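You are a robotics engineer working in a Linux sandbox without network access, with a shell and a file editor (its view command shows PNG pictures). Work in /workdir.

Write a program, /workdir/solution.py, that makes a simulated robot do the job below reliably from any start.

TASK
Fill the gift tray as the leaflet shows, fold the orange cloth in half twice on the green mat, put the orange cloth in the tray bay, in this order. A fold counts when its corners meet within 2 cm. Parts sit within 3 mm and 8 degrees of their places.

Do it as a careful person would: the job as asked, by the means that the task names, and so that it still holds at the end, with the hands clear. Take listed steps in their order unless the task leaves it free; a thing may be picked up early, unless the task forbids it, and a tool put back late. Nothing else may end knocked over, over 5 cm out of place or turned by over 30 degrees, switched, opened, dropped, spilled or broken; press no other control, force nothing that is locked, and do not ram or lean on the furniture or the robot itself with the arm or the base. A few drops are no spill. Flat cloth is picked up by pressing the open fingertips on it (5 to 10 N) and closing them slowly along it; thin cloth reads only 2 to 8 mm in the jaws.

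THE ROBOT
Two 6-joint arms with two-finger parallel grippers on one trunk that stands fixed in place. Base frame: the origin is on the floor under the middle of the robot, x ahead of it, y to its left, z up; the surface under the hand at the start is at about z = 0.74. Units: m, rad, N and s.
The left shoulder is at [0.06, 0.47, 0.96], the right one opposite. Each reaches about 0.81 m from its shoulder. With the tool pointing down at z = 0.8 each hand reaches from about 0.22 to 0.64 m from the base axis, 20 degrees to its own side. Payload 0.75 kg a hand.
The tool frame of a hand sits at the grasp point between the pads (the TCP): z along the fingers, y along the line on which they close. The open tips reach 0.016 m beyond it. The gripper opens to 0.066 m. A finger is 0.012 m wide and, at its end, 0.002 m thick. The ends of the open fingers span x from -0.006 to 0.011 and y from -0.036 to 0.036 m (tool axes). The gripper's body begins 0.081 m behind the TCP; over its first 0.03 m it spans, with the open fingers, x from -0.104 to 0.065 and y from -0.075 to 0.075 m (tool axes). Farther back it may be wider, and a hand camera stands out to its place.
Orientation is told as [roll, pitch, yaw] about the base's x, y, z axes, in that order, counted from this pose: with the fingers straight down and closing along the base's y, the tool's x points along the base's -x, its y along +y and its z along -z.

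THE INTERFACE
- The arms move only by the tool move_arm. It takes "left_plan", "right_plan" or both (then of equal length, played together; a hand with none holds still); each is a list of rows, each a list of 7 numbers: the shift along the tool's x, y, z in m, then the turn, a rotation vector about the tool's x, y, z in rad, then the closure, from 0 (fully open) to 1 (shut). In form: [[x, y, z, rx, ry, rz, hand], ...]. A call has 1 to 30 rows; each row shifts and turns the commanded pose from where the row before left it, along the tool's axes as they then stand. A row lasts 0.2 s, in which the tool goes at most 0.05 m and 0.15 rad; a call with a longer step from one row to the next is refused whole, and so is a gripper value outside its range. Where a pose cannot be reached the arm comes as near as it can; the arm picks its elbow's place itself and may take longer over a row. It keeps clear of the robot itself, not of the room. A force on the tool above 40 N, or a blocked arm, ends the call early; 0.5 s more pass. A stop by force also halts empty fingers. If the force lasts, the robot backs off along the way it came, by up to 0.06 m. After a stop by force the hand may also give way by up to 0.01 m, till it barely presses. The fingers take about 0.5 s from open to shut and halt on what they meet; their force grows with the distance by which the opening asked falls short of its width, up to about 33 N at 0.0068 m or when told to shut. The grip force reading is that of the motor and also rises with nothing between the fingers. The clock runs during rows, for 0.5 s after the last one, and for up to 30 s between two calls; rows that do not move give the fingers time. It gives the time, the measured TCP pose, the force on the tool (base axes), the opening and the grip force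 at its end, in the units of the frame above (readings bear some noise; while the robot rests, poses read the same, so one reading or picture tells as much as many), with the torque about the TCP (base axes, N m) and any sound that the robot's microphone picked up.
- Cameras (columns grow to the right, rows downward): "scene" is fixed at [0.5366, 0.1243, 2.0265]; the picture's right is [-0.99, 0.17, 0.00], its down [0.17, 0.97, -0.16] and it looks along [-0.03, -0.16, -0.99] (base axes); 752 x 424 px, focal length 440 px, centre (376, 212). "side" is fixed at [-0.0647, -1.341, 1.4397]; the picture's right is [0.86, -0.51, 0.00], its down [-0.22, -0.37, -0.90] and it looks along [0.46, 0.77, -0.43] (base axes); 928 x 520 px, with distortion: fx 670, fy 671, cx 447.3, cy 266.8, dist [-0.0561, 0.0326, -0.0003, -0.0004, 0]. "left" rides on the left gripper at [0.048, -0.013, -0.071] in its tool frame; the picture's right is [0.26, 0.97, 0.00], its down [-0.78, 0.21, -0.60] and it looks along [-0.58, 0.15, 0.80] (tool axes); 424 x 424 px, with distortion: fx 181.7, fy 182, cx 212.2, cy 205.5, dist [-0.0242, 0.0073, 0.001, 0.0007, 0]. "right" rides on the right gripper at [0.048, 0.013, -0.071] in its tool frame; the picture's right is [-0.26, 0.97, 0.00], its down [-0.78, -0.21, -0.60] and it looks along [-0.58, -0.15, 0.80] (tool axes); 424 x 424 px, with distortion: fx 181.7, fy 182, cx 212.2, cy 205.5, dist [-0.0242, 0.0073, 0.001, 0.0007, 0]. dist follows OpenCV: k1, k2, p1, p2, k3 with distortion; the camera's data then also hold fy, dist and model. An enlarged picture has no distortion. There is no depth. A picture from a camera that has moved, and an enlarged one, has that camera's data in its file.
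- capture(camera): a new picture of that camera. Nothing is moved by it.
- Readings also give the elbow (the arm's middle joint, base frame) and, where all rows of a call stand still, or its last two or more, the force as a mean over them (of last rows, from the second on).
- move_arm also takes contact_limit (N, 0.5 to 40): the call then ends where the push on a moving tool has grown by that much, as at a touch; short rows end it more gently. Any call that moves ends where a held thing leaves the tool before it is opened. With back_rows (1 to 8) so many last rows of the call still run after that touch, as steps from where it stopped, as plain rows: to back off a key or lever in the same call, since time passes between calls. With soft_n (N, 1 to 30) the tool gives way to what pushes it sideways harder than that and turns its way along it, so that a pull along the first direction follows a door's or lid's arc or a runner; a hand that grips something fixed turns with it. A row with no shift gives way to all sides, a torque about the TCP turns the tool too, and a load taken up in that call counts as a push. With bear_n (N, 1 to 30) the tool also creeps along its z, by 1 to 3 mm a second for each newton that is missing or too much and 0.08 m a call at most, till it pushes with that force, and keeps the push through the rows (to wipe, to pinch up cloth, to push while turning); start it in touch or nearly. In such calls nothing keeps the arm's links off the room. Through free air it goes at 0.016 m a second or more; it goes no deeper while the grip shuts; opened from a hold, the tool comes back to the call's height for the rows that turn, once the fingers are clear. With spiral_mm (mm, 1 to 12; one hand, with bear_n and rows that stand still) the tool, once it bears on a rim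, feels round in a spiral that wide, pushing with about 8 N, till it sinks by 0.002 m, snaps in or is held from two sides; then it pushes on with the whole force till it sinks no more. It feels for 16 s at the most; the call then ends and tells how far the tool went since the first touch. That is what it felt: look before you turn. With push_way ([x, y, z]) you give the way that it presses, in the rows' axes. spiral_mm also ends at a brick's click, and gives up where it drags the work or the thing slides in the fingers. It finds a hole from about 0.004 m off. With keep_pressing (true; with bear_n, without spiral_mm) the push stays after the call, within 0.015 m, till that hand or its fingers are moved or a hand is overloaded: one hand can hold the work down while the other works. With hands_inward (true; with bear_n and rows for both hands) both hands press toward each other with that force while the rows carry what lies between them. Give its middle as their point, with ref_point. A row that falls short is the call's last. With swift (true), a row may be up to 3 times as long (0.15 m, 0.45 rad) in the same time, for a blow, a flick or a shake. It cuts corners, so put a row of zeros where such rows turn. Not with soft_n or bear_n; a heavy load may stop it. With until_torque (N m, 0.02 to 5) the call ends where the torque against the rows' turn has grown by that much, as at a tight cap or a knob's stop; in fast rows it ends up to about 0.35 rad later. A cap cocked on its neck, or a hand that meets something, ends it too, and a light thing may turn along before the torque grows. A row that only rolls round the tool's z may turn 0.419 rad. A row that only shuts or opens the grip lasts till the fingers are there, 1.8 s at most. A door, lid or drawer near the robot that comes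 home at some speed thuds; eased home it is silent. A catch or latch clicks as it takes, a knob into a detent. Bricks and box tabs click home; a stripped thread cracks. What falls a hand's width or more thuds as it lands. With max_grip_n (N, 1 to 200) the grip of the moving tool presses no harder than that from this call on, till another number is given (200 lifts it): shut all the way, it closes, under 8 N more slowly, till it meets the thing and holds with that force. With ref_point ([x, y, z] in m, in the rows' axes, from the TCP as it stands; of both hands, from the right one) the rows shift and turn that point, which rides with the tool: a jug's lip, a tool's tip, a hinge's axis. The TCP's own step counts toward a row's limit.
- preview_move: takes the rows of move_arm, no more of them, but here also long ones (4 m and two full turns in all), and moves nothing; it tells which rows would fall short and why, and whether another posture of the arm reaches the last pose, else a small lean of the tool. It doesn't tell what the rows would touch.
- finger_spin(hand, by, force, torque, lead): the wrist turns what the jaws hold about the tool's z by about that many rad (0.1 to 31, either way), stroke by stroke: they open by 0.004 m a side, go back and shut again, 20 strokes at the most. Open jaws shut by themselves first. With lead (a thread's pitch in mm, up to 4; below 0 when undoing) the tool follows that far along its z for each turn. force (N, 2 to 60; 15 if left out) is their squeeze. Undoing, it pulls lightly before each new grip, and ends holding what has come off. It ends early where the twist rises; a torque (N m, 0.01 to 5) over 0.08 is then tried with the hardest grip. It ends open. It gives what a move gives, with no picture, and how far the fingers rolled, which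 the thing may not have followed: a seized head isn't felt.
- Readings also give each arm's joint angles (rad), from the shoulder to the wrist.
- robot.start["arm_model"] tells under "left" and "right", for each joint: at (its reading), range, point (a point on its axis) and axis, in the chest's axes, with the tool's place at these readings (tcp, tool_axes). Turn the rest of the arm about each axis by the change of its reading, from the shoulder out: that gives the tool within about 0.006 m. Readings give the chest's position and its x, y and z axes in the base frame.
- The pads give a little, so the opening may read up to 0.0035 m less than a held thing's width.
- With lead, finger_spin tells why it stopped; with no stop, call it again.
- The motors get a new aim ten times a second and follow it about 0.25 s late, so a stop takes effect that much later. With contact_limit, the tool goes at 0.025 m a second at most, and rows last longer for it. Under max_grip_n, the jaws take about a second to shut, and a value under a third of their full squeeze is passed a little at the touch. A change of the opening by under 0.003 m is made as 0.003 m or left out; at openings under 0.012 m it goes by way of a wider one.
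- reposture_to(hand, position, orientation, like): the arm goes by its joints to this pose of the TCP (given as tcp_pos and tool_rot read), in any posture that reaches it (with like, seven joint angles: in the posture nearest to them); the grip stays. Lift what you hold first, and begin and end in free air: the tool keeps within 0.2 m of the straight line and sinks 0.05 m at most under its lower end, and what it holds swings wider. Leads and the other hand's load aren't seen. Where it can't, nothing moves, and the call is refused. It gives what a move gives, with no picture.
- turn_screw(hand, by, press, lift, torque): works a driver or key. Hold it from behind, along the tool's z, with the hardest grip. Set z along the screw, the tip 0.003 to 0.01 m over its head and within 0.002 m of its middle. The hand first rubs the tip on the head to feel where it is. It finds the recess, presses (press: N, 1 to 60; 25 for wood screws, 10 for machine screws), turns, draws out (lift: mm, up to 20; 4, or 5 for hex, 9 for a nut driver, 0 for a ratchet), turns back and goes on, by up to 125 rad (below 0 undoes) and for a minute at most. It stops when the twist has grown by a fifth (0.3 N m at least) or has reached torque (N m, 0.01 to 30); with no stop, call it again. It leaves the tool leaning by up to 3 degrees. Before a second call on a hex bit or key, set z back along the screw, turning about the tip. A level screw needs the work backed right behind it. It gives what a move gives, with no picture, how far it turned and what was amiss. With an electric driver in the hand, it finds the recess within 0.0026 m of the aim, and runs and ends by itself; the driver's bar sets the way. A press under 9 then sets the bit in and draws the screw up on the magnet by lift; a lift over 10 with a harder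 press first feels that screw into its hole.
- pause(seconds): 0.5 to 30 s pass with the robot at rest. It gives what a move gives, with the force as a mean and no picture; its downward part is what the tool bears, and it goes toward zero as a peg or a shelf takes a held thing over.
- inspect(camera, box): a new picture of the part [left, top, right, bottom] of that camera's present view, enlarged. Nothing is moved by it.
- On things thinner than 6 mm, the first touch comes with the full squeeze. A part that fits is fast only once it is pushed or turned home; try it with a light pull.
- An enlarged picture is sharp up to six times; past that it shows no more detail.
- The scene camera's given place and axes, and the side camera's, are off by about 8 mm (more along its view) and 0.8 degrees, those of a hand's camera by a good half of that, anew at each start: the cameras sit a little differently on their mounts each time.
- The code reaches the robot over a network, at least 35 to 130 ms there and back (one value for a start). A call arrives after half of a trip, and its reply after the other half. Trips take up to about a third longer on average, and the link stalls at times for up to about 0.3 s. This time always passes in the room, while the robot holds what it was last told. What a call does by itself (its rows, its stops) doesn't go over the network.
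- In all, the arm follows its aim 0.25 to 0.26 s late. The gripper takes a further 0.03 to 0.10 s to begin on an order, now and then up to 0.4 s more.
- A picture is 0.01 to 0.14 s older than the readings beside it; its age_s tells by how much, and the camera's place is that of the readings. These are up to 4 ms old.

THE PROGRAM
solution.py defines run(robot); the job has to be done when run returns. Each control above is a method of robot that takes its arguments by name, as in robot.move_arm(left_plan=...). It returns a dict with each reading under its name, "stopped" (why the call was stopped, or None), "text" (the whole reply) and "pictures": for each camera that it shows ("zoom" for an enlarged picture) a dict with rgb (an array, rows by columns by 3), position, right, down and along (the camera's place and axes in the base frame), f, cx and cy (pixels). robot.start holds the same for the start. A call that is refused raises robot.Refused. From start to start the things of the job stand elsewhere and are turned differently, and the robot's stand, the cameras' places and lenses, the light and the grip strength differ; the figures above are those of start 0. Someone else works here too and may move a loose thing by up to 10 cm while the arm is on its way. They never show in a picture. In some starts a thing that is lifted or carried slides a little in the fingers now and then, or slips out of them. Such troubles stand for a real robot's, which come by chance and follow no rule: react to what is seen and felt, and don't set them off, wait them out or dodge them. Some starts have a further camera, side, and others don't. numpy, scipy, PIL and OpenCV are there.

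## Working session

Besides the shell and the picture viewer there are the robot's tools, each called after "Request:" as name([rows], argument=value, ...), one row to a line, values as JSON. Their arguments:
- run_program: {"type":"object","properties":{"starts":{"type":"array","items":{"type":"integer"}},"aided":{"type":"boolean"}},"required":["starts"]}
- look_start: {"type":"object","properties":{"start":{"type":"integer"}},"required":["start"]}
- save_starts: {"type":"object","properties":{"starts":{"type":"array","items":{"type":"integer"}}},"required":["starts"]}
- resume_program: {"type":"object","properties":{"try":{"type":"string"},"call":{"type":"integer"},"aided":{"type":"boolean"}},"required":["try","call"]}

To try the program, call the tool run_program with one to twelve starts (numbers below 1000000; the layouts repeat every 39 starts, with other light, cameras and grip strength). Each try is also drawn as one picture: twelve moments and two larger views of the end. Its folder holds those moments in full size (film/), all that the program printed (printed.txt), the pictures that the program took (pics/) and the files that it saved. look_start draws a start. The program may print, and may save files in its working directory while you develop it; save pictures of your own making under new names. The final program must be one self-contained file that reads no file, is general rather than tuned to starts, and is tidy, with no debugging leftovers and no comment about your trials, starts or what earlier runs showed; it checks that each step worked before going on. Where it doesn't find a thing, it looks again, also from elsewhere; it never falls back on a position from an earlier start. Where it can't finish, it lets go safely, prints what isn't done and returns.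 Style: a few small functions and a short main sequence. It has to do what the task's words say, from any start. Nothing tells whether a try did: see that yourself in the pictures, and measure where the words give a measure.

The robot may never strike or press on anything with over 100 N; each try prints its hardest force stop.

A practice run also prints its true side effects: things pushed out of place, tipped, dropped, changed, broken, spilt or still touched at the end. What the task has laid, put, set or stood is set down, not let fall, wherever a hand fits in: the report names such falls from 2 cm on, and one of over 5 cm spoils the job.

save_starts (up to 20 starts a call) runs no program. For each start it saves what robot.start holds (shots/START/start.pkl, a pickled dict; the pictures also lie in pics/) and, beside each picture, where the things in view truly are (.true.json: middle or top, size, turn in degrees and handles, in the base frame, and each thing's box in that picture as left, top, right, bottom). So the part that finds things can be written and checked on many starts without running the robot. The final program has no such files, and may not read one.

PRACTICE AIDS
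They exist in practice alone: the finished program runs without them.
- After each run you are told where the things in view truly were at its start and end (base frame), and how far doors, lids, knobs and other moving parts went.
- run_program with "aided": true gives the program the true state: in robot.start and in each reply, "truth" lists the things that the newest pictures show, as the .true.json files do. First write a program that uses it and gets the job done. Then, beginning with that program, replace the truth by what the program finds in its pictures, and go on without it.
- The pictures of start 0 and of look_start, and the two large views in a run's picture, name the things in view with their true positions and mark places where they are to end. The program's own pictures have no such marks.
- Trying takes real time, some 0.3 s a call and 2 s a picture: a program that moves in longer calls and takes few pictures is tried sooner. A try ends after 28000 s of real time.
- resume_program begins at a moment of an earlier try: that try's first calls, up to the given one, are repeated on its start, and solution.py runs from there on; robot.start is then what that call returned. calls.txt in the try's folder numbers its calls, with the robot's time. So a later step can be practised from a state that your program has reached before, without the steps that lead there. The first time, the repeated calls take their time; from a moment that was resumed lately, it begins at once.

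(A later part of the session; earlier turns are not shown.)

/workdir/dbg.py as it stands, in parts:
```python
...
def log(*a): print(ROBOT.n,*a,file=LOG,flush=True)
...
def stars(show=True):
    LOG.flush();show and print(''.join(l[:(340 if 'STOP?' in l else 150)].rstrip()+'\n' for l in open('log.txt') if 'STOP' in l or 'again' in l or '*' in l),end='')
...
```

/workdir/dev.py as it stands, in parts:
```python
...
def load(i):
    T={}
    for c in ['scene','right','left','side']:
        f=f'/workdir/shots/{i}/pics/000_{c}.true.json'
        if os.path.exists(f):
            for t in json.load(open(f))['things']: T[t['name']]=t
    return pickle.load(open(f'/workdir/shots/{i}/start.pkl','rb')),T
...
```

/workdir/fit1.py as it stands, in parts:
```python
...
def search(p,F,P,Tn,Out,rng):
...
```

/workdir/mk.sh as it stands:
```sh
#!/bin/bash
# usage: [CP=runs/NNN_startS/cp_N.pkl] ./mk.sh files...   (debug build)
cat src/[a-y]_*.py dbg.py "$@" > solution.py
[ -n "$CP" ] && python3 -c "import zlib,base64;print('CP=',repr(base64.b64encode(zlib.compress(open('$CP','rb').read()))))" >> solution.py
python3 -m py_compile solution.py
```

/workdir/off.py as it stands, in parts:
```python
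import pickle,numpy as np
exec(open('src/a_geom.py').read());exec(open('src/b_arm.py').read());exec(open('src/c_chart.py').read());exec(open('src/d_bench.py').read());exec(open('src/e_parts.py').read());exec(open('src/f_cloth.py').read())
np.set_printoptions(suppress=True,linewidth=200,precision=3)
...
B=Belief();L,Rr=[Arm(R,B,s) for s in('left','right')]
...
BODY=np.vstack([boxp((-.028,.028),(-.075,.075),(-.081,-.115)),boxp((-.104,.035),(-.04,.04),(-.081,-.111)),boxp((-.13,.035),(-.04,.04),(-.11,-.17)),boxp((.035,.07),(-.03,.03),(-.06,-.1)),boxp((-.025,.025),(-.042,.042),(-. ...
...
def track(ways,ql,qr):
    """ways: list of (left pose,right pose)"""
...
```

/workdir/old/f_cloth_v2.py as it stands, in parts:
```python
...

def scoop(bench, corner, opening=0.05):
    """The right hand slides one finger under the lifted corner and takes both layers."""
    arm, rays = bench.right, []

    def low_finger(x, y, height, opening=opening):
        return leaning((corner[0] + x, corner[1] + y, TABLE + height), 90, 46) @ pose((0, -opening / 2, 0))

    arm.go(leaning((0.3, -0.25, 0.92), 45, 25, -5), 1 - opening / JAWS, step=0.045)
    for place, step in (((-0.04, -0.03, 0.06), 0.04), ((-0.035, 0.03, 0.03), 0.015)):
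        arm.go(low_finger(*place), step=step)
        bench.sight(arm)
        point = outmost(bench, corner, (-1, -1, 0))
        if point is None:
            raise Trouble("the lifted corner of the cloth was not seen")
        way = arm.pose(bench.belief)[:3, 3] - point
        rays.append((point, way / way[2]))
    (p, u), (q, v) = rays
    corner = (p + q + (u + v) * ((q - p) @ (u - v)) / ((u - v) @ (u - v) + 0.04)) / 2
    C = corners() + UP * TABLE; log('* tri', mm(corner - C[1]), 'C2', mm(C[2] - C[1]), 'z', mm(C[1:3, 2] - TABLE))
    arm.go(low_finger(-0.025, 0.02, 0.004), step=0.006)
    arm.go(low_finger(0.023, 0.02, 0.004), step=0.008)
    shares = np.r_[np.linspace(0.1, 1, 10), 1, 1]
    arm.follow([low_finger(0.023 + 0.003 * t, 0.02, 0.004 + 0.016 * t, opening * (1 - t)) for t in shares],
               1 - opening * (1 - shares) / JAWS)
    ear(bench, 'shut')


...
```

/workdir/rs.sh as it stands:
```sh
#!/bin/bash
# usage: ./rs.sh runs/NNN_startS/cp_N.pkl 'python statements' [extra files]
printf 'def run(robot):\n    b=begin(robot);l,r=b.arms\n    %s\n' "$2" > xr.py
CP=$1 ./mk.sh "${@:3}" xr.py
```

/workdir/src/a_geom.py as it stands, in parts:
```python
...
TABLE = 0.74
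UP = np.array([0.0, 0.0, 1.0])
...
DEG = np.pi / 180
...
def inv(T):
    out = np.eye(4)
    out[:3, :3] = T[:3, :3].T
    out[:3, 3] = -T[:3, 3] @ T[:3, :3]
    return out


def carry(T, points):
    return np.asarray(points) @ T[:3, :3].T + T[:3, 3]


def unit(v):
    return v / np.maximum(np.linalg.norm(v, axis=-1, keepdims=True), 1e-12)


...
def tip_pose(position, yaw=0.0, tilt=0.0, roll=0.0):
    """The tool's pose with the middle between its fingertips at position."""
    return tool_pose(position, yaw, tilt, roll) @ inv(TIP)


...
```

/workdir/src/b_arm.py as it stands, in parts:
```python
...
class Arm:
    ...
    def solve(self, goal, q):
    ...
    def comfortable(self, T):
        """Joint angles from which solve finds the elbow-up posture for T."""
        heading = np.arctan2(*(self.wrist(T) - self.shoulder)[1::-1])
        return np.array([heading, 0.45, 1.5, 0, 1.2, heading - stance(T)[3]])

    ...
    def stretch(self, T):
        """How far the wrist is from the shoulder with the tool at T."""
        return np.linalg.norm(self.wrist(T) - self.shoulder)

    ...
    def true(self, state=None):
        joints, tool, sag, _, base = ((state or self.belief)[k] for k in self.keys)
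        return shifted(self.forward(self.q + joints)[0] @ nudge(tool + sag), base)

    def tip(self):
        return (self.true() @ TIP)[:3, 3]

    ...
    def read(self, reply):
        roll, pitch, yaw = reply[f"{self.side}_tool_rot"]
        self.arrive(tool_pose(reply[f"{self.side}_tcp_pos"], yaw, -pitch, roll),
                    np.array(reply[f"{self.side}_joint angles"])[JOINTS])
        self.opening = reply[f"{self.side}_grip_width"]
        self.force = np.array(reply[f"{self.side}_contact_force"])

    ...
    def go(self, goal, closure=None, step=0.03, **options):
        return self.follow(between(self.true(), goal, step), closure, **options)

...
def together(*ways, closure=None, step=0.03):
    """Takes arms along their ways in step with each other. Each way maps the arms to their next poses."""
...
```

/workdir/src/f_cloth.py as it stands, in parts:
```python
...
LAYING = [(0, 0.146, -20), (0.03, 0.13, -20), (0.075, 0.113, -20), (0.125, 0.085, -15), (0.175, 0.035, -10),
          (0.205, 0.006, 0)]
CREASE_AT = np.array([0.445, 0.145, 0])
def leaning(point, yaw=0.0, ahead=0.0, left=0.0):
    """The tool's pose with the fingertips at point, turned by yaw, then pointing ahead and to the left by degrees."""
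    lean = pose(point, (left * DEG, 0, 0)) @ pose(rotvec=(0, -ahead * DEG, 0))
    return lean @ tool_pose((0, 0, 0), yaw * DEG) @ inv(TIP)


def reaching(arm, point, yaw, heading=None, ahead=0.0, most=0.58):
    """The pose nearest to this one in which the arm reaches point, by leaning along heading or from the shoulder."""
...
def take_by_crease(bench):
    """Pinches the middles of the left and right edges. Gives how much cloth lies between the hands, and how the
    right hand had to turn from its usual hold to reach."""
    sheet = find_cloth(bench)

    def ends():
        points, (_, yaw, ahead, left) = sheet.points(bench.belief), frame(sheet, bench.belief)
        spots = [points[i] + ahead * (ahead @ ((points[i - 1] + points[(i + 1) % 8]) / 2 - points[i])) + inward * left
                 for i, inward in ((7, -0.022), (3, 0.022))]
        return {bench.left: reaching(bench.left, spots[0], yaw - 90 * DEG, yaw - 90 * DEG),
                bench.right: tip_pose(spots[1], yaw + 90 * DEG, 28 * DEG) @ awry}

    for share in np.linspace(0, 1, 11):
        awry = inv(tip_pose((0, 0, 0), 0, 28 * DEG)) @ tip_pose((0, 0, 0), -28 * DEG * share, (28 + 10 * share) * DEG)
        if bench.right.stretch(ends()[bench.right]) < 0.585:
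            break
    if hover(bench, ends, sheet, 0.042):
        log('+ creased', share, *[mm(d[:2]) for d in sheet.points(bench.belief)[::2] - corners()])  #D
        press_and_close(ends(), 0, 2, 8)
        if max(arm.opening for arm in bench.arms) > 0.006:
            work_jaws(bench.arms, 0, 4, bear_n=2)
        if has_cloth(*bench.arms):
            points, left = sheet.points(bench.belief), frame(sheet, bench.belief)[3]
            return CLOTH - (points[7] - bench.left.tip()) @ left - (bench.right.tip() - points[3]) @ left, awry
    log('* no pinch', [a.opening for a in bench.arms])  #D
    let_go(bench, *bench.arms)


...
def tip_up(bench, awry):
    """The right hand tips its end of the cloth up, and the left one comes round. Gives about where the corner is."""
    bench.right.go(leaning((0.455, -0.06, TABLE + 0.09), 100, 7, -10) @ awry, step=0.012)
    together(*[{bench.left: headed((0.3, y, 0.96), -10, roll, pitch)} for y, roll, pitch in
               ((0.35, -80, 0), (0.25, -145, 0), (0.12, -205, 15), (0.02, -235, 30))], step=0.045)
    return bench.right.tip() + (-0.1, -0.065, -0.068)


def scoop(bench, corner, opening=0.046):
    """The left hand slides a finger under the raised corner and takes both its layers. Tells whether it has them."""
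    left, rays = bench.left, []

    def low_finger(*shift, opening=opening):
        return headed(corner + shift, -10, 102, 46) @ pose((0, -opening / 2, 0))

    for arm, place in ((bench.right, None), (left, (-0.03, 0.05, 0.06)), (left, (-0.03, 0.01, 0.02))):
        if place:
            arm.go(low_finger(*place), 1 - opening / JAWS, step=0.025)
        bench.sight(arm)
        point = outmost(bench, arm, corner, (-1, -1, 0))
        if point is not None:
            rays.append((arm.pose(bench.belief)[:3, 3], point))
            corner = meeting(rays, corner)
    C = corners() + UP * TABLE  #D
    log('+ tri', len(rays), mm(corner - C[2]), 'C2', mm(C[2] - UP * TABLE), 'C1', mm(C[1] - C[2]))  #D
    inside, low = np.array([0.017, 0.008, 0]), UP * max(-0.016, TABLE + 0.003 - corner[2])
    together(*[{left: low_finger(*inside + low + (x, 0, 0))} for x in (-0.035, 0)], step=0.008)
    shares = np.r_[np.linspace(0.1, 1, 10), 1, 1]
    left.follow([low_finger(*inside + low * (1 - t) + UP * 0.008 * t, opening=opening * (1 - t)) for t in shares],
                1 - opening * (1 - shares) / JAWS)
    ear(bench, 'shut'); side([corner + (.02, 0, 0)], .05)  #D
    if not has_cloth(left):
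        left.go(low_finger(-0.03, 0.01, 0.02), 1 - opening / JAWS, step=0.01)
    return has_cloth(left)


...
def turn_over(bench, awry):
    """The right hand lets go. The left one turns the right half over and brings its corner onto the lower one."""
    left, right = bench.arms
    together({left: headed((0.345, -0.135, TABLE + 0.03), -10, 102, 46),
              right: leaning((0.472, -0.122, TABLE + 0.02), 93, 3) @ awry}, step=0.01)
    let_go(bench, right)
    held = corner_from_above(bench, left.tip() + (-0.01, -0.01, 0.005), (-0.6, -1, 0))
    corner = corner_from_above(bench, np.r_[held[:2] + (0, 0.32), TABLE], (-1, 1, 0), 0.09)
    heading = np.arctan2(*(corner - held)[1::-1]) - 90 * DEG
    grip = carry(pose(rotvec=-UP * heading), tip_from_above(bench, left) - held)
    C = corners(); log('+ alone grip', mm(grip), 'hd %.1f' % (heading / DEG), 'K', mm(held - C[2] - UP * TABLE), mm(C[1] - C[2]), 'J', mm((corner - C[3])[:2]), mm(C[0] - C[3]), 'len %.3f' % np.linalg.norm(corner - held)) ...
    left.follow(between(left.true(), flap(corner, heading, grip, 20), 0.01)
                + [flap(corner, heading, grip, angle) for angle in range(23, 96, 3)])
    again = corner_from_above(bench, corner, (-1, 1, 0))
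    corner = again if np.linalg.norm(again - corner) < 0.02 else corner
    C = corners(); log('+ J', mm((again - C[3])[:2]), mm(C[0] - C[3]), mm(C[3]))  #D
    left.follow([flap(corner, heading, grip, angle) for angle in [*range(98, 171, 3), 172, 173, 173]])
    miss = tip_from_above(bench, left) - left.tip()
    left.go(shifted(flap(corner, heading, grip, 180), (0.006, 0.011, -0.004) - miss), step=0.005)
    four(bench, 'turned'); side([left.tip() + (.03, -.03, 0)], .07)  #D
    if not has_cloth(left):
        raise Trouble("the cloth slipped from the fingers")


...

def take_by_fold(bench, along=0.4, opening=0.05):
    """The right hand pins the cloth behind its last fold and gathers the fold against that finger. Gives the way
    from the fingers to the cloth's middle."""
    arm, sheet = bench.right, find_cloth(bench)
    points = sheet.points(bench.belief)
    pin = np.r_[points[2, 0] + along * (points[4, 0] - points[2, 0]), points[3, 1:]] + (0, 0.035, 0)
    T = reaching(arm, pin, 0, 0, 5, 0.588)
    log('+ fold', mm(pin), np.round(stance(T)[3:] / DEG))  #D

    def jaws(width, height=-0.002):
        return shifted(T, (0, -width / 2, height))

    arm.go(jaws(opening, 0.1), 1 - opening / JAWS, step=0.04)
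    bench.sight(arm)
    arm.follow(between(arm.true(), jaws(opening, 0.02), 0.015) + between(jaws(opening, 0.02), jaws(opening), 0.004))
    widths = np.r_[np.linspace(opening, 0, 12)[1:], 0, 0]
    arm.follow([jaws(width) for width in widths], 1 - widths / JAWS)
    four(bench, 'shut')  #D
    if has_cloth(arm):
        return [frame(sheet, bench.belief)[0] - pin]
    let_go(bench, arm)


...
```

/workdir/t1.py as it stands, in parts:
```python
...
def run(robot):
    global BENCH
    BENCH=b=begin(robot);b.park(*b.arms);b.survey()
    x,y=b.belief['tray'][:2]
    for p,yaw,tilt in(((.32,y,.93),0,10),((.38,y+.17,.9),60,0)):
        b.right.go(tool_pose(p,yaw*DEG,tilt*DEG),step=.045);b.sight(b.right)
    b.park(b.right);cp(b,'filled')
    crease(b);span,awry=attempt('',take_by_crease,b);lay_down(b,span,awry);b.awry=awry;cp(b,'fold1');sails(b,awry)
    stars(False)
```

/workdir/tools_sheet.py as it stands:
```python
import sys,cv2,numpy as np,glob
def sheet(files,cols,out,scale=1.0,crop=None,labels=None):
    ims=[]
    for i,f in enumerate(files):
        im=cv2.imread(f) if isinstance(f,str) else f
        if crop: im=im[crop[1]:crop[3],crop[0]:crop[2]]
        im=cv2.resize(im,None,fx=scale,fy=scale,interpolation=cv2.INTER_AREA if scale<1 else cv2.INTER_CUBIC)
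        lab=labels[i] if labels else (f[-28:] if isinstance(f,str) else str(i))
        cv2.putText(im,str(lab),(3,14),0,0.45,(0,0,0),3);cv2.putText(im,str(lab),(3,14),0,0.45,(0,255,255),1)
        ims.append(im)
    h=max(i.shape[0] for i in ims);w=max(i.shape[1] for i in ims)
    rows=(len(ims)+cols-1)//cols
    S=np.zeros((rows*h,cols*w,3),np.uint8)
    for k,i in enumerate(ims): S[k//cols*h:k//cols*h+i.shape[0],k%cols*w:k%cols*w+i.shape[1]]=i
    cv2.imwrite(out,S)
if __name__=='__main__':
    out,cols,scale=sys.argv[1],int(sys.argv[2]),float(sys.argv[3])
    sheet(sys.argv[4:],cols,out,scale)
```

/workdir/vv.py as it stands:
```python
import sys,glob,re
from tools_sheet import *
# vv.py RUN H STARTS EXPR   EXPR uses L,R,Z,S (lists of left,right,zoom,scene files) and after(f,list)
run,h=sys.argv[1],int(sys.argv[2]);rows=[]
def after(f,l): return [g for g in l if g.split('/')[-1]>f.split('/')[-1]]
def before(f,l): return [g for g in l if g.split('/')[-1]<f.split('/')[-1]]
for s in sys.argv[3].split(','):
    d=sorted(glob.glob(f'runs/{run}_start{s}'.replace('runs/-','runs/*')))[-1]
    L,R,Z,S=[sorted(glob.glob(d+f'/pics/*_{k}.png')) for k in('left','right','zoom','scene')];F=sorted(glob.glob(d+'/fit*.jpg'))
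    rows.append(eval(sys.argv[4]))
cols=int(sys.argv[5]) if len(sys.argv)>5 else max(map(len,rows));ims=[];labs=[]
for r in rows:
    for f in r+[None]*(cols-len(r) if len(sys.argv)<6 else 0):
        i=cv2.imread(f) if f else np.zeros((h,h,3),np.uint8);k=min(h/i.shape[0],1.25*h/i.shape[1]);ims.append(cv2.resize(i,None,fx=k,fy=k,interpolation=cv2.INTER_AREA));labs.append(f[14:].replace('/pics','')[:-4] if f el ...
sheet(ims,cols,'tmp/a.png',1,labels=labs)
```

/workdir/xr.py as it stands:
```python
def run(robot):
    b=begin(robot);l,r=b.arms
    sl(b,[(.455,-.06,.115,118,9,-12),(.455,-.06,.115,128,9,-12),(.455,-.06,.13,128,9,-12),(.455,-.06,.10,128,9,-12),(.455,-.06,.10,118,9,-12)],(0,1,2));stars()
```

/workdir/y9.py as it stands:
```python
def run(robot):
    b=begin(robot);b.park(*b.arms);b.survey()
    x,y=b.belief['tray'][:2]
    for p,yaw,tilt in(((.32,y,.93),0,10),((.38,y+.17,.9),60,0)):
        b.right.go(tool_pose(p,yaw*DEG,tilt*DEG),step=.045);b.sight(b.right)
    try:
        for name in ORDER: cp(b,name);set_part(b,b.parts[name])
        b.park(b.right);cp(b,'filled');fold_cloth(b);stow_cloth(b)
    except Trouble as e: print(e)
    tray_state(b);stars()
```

Request:
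resume_program(try="137_start37", call=203, aided=true)

```text
start 37: the program ran to its end; ended at 317 s after 14 calls; force stops 0; side effects: gift cloth is still touched; picture: runs/142_start37/film.png
truly, at the start (base frame, m): incense stand middle [0.612, -0.227, 0.757], turned 54.0 degrees; blue powder jar middle [0.353, -0.111, 0.765], turned 151.0 degrees; brass bell middle [0.451, -0.144, 0.779], turned -65.0 degrees; green powder jar middle [0.58, -0.1, 0.765], turned 102.0 degrees; brass candlestick middle [0.271, -0.143, 0.763], turned -175.0 degrees; white candle middle [0.367, -0.216, 0.765], turned 24.0 degrees; stubby incense stick middle [0.325, -0.173, 0.758], turned -76.0 degrees; orange cloth middle [0.453, 0.147, 0.742], its own corners [[0.332, 0.35, 0.74], [0.246, 0.032, 0.74], [0.574, -0.058, 0.74], [0.66, 0.261, 0.74]], 100% lying open; green mat top [0.547, -0.08, 0.74], turned -90.0 degrees; tray bay top [0.365, -0.385, 0.745], turned -90.0 degrees; red-lined gift tray middle [0.396, -0.385, 0.752], turned -90.0 degrees; leaflet middle [0.777, -0.313, 0.873], turned -84.0 degrees
truly, at the end (base frame, m): incense stand middle [0.513, -0.291, 0.769], turned -20.0 degrees; blue powder jar middle [0.513, -0.332, 0.777], turned 151.0 degrees; brass bell middle [0.512, -0.382, 0.791], turned -65.0 degrees; green powder jar middle [0.513, -0.431, 0.777], turned 147.0 degrees; brass candlestick middle [0.512, -0.477, 0.775], turned -172.0 degrees; white candle middle [0.513, -0.476, 0.807], turned 24.0 degrees; stubby incense stick middle [0.513, -0.29, 0.792], turned -79.0 degrees; orange cloth middle [0.417, 0.046, 0.761], its own corners [[0.339, 0.212, 0.74], [0.414, -0.11, 0.74], [0.436, -0.105, 0.74], [0.345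, 0.205, 0.74]], 37% lying open; green mat top [0.547, -0.08, 0.74], turned -90.0 degrees; tray bay top [0.365, -0.385, 0.745], turned -90.0 degrees; red-lined gift tray middle [0.396, -0.385, 0.752], turned -90.0 degrees; floor fan vanes middle [0.447, 0.785, 0.99], turned to 0.0 degrees (shut 0.0, open 180.0); leaflet middle [0.777, -0.313, 0.873], turned -84.0 degrees
truly, parts that move: floor fan vanes turns from 0 (shut) to 180 (open) degrees: 0 at the start, 0 to 0 on the way, 0 at the end
205 * (0.455, -0.06, 0.115, 118, 9, -12) 0.591 K (387,-107,0) (2,4,4) J (343,226)
209 * (0.455, -0.06, 0.115, 128, 9, -12) 0.590 K (399,-111,0) (0,5,3) J (344,218)
212 * (0.455, -0.06, 0.13, 128, 9, -12) 0.593 K (440,-104,0) (-3,4,3) J (345,209)
215 * (0.455, -0.06, 0.1, 128, 9, -12) 0.588 K (436,-105,0) (-22,-6,0) J (345,206)
217 * (0.455, -0.06, 0.1, 118, 9, -12) 0.588 K (436,-105,0) (-22,-5,0) J (345,206)
```

```bash
cd /workdir; ./rs.sh runs/137_start9/cp_219.pkl 'sl(b,[(.455,-.06,.115,118,9,-12),(.455,-.06,.115,128,9,-12),(.455,-.06,.13,128,9,-12),(.455,-.06,.10,128,9,-12),(.455,-.06,.10,118,9,-12)],(0,1,2));stars()' v1.py
```

```text
(no output)
```

Request:
resume_program(try="137_start9", call=219, aided=true)

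```text
start 9: the program ran to its end; ended at 327 s after 14 calls; force stops 0; side effects: gift cloth is still touched; picture: runs/143_start9/film.png
truly, at the start (base frame, m): incense stand middle [0.58, -0.033, 0.757], turned -73.0 degrees; blue powder jar middle [0.407, -0.023, 0.765], turned 120.0 degrees; brass bell middle [0.573, -0.104, 0.779], turned -113.0 degrees; green powder jar middle [0.348, -0.104, 0.765], turned 22.0 degrees; brass candlestick middle [0.46, -0.109, 0.763], turned -20.0 degrees; white candle middle [0.259, -0.095, 0.765], turned 56.0 degrees; stubby incense stick middle [0.532, -0.038, 0.758], turned -101.0 degrees; orange cloth middle [0.429, 0.229, 0.742], its own corners [[0.226, 0.35, 0.74], [0.301, 0.029, 0.74], [0.633, 0.106, 0.74], [0.557, 0.428, 0.74]], 100% lying open; green mat top [0.547, 0.02, 0.74], turned -90.0 degrees; tray bay top [0.365, -0.285, 0.745], turned -90.0 degrees; red-lined gift tray middle [0.396, -0.285, 0.752], turned -90.0 degrees; leaflet middle [0.752, -0.15, 0.873], turned -84.0 degrees
truly, at the end (base frame, m): incense stand middle [0.513, -0.192, 0.769], turned -147.0 degrees; blue powder jar middle [0.513, -0.231, 0.777], turned 120.0 degrees; brass bell middle [0.512, -0.282, 0.791], turned 127.0 degrees; green powder jar middle [0.512, -0.33, 0.777], turned 22.0 degrees; brass candlestick middle [0.512, -0.376, 0.775], turned -20.0 degrees; white candle middle [0.513, -0.376, 0.807], turned 146.0 degrees; stubby incense stick middle [0.513, -0.192, 0.792], turned 169.0 degrees; orange cloth middle [0.426, 0.043, 0.757], its own corners [[0.348, 0.198, 0.741], [0.387, -0.127, 0.756], [0.431, -0.109, 0.74], [0.342, 0.199, 0.74]], 37% lying open; green mat top [0.547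, 0.02, 0.74], turned -90.0 degrees; tray bay top [0.365, -0.285, 0.745], turned -90.0 degrees; red-lined gift tray middle [0.396, -0.285, 0.752], turned -90.0 degrees; leaflet middle [0.752, -0.15, 0.873], turned -84.0 degrees
truly, parts that move: teal box lid flap turns from 90 (shut) to 0 (open) degrees: 0 at the start, 0 to 0 on the way, 0 at the end; teal box left lid wing turns from 90 (shut) to 0 (open) degrees: 0 at the start, 0 to 0 on the way, 0 at the end; teal box lid turns from 90 (shut) to 0 (open) degrees: 0 at the start, 0 to 0 on the way, 0 at the end
221 * (0.455, -0.06, 0.115, 118, 9, -12) 0.546 K (403,-107,0) (-24,-5,29) J (342,220)
225 * (0.455, -0.06, 0.115, 128, 9, -12) 0.547 K (415,-111,0) (-33,-8,34) J (342,209)
228 * (0.455, -0.06, 0.13, 128, 9, -12) 0.550 K (434,-104,0) (-47,-19,40) J (342,203)
231 * (0.455, -0.06, 0.1, 128, 9, -12) 0.544 K (432,-109,0) (-47,-18,27) J (342,199)
233 * (0.455, -0.06, 0.1, 118, 9, -12) 0.543 K (431,-108,0) (-44,-20,16) J (342,199)
```

```bash
cd /workdir; python3 vv.py - 280 37,9 'Z[-3:]'
```

```text
(no output)
```

View /workdir/tmp/a.png

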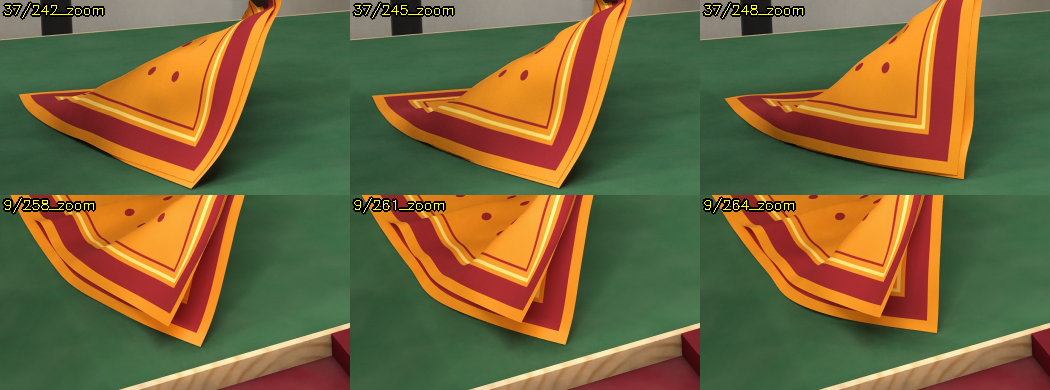

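```bash
cd /workdir; ./rs.sh runs/137_start9/cp_219.pkl 'sl(b,[(.455,-.04,.05,100,7,-20),(.455,-.06,.09,100,7,-27),(.455,-.06,.105,100,7,-27),(.455,-.06,.105,100,17,-35),(.455,-.06,.09,100,17,-35),(.455,-.06,.09,90,17,-35)],(1,2,3));stars()' v1.py
```

```text
(no output)
```

Request:
resume_program(try="137_start9", call=219, aided=true)

```text
start 9: the program ran to its end; ended at 327 s after 16 calls; force stops 0; side effects: gift cloth is still touched; picture: runs/144_start9/film.png
truly, at the start (base frame, m): incense stand middle [0.58, -0.033, 0.757], turned -73.0 degrees; blue powder jar middle [0.407, -0.023, 0.765], turned 120.0 degrees; brass bell middle [0.573, -0.104, 0.779], turned -113.0 degrees; green powder jar middle [0.348, -0.104, 0.765], turned 22.0 degrees; brass candlestick middle [0.46, -0.109, 0.763], turned -20.0 degrees; white candle middle [0.259, -0.095, 0.765], turned 56.0 degrees; stubby incense stick middle [0.532, -0.038, 0.758], turned -101.0 degrees; orange cloth middle [0.429, 0.229, 0.742], its own corners [[0.226, 0.35, 0.74], [0.301, 0.029, 0.74], [0.633, 0.106, 0.74], [0.557, 0.428, 0.74]], 100% lying open; green mat top [0.547, 0.02, 0.74], turned -90.0 degrees; tray bay top [0.365, -0.285, 0.745], turned -90.0 degrees; red-lined gift tray middle [0.396, -0.285, 0.752], turned -90.0 degrees; leaflet middle [0.752, -0.15, 0.873], turned -84.0 degrees
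truly, at the end (base frame, m): incense stand middle [0.513, -0.192, 0.769], turned -147.0 degrees; blue powder jar middle [0.513, -0.231, 0.777], turned 120.0 degrees; brass bell middle [0.512, -0.282, 0.791], turned 127.0 degrees; green powder jar middle [0.512, -0.33, 0.777], turned 22.0 degrees; brass candlestick middle [0.512, -0.376, 0.775], turned -20.0 degrees; white candle middle [0.513, -0.376, 0.807], turned 146.0 degrees; stubby incense stick middle [0.513, -0.192, 0.792], turned 169.0 degrees; orange cloth middle [0.427, 0.048, 0.755], its own corners [[0.346, 0.203, 0.741], [0.374, -0.127, 0.761], [0.369, -0.127, 0.756], [0.342, 0.208, 0.74]], 39% lying open; green mat top [0.547, 0.02, 0.74], turned -90.0 degrees; tray bay top [0.365, -0.285, 0.745], turned -90.0 degrees; red-lined gift tray middle [0.396, -0.285, 0.752], turned -90.0 degrees; leaflet middle [0.752, -0.15, 0.873], turned -84.0 degrees
221 * (0.455, -0.04, 0.05, 100, 7, -20) 0.583 K (336,-72,4) (8,-1,2) J (333,266)
223 * (0.455, -0.06, 0.09, 100, 7, -27) 0.589 K (351,-111,32) (5,1,4) J (342,223)
227 * (0.455, -0.06, 0.105, 100, 7, -27) 0.591 K (364,-123,29) (3,3,7) J (341,210)
230 * (0.455, -0.06, 0.105, 100, 17, -35) 0.585 K (365,-125,20) (4,2,7) J (341,209)
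233 * (0.455, -0.06, 0.09, 100, 17, -35) 0.584 K (365,-125,23) (5,1,6) J (342,208)
235 * (0.455, -0.06, 0.09, 90, 17, -35) 0.586 K (369,-127,16) (5,0,5) J (342,208)
```

```bash
cd /workdir; python3 vv.py - 280 9 'Z[-3:]'
```

```text
(no output)
```

View /workdir/tmp/a.png

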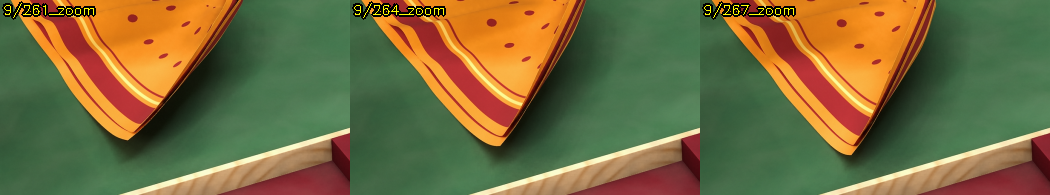

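```bash
cd /workdir; cat > tmp/q.py <<'E'
exec(open('off.py').read())
import json,glob
def truth(s):
    t=json.load(open(glob.glob(f'/workdir/shots/{s}/pics/*scene.true.json')[0]));t=t if isinstance(t,list) else t.get('things',t)
    return {x['name']:x for x in t}
for tilt in(28,40,44):
  out=[]
  for s in range(39):
    t=truth(s);C=np.array(t['orange cloth']['own_corners']);ah=unit(C[2]+C[3]-C[0]-C[1]);yaw=np.arctan2(ah[1],ah[0]);le=np.cross(UP,ah)
    p=(C[1]+C[2])/2+.022*le
    for turn in range(0,41,4):
        T=tip_pose(p,yaw+(90-turn)*DEG,tilt*DEG)
        if Rr.stretch(T)<.585: break
    q=Rr.solve(T,Rr.comfortable(T));B=carry(T,BODY);ty=t['red-lined gift tray']['centre'][1]
    out.append((turn,int(q[4]/DEG),int(1e3*(B[:,2].min()-TABLE)),int(1e3*(B[B[:,2]<TABLE+.1,1].min()-ty-.122))))
  out=np.array(out);print(tilt,'turn',sorted(out[:,0])[-14:],'q5min',out[:,1].min(),'low',out[:,2].min(),'tray gap',out[:,3].min())
  awry=inv(tip_pose((0,0,0),0,28*DEG))@tip_pose((0,0,0),0,tilt*DEG)
  def hands(centre,height,ahead=0.,yaw=0.,span=.29):
    centre,half=np.r_[centre[:2],TABLE+height],(span/2-.002)*np.array([-np.sin(yaw),np.cos(yaw),0])
    return reaching(L,centre+half,yaw-90*DEG,None,ahead),reaching(Rr,centre-half,yaw+90*DEG,None,ahead)@awry
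  back=CREASE_AT-(LAYING[-1][0],0,0);st=np.array([.44,.1,0])
  W=[hands(st,.06),hands((st+back)/2,.19),hands(back,.19,-20)]+[hands(back+(s,0,0),h,a) for s,h,a in LAYING]
  track(W,L.solve(W[0][0],L.comfortable(W[0][0])),Rr.solve(W[0][1],Rr.comfortable(W[0][1]))) if tilt==40 else 0
  print([round(float(Rr.stretch(leaning((x,y,TABLE+.09),100,7,-27)@awry)),3) for x,y in((.455,-.06),(.445,-.06),(.445,-.07))],Rr.stretch(leaning((.45,-.04,TABLE+.05),100,7,-20)@awry))
E
python3 tmp/q.py
```

```text
28 turn [np.int64(0), np.int64(0), np.int64(0), np.int64(0), np.int64(0), np.int64(8), np.int64(12), np.int64(20), np.int64(40), np.int64(40), np.int64(40), np.int64(40), np.int64(40), np.int64(40)] q5min 29 low 36 tray gap 95
[0.632, 0.627, 0.618] 0.6241693405962555
40 turn [np.int64(0), np.int64(0), np.int64(0), np.int64(0), np.int64(0), np.int64(0), np.int64(0), np.int64(0), np.int64(0), np.int64(0), np.int64(4), np.int64(4), np.int64(12), np.int64(16)] q5min 19 low 16 tray gap 83
gap 48 low 117 111 stretch 0.448 0.544 q5 54 60 [ -0.  54. 175.] [ 10.  61. -49.]
gap 48 low 247 241 stretch 0.440 0.540 q5 55 61 [ -0.  68. 175.] [  7.  71. -36.]
gap 48 low 229 223 stretch 0.391 0.529 q5 70 72 [ 12.  81. 175.] [ 24.  79. -33.]
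gap 48 low 185 179 stretch 0.353 0.523 q5 72 72 [ 12.  73. 175.] [ 24.  73. -36.]
gap 48 low 169 163 stretch 0.358 0.527 q5 71 73 [ 11.  71. 175.] [ 24.  74. -38.]
gap 49 low 152 146 stretch 0.390 0.542 q5 71 74 [ 10.  72. 175.] [ 24.  75. -43.]
gap 56 low 129 123 stretch 0.413 0.542 q5 66 65 [  7.  66. 175.] [ 22.  65. -48.]
gap 65 low 83 78 stretch 0.435 0.543 q5 58 53 [  5.  58. 175.] [ 21.  54. -54.]
gap 67 low 63 48 stretch 0.433 0.545 q5 45 45 [ -0.  45. 175.] [ 12.  45. -50.]
[0.607, 0.601, 0.593] 0.5958341218764972
44 turn [np.int64(0), np.int64(0), np.int64(0), np.int64(0), np.int64(0), np.int64(0), np.int64(0), np.int64(0), np.int64(0), np.int64(0), np.int64(0), np.int64(0), np.int64(8), np.int64(12)] q5min 19 low 9 tray gap 77
[0.598, 0.592, 0.584] 0.5865023929346466
```

```bash
cd /workdir; python3 - <<'E'
import re
s=open('src/f_cloth.py').read()
s=s.replace('''    for share in np.linspace(0, 1, 11):
        awry = inv(tip_pose((0, 0, 0), 0, 28 * DEG)) @ tip_pose((0, 0, 0), -28 * DEG * share, (28 + 10 * share) * DEG)
''','''    for share in np.linspace(0, 1, 11):
        awry = inv(tip_pose((0, 0, 0), 0, 28 * DEG)) @ tip_pose((0, 0, 0), -28 * DEG * share, 40 * DEG)
''')
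s=s.replace('''    bench.right.go(leaning((0.455, -0.06, TABLE + 0.09), 100, 7, -10) @ awry, step=0.012)
''','''    together({bench.right: leaning((0.45, -0.04, TABLE + 0.05), 100, 10, -20) @ awry},
             {bench.right: leaning((0.45, -0.06, TABLE + 0.09), 100, 11, -27) @ awry}, step=0.012)
''')
s=s.replace("return bench.right.tip() + (-0.1, -0.065, -0.068)","return bench.right.tip() + (-0.1, -0.055, -0.062)")
s=s.replace("def scoop(bench, corner, opening=0.046)","def scoop(bench, corner, opening=0.05)")
s=s.replace("UP * max(-0.016, TABLE + 0.003 - corner[2])","UP * max(-0.018, TABLE + 0.006 - corner[2])")
s=s.replace("leaning((0.472, -0.122, TABLE + 0.02), 93, 3) @ awry","leaning((0.472, -0.122, TABLE + 0.02), 93, 3, -8) @ awry")
s=s.replace("def take_by_fold(bench, along=0.4,","def take_by_fold(bench, along=0.3,")
open('src/f_cloth.py','w').write(s)
s=open('y9.py').read().replace('stars()','stars(False)');open('y9.py','w').write(s)
E
cat > sm.py <<'E'
import sys,glob,re
run=sys.argv[1];keys=sys.argv[2].split(',') if len(sys.argv)>2 else ['FOLD1','tri','FOLD2','BAY','odd']
if run=='-': run=sorted(glob.glob('runs/*'))[-1][5:8]
D=sorted(glob.glob(f'runs/{run}_*'),key=lambda d:int(d.split('start')[1]))
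for k in keys:
    for d in D:
        s=d.split('start')[1]
        for l in open(d+'/log.txt'):
            l=l.rstrip()
            if k=='odd':
                if any(w in l for w in('STOP','again','miss*','no pinch')): print(s,l[:130])
            elif k=='cp':
                if 'checkpoint fi' in l or 'checkpoint fo' in l: print(s,l.replace('checkpoint ',''),end='; ')
            elif re.search(r'[*+] '+k+r'\b',l): print(s,re.sub(r' w \[.*','',re.sub(r'^\d+ [*+] ','',l))[:150])
E
./mk.sh y9.py
```

```text
(no output)
```

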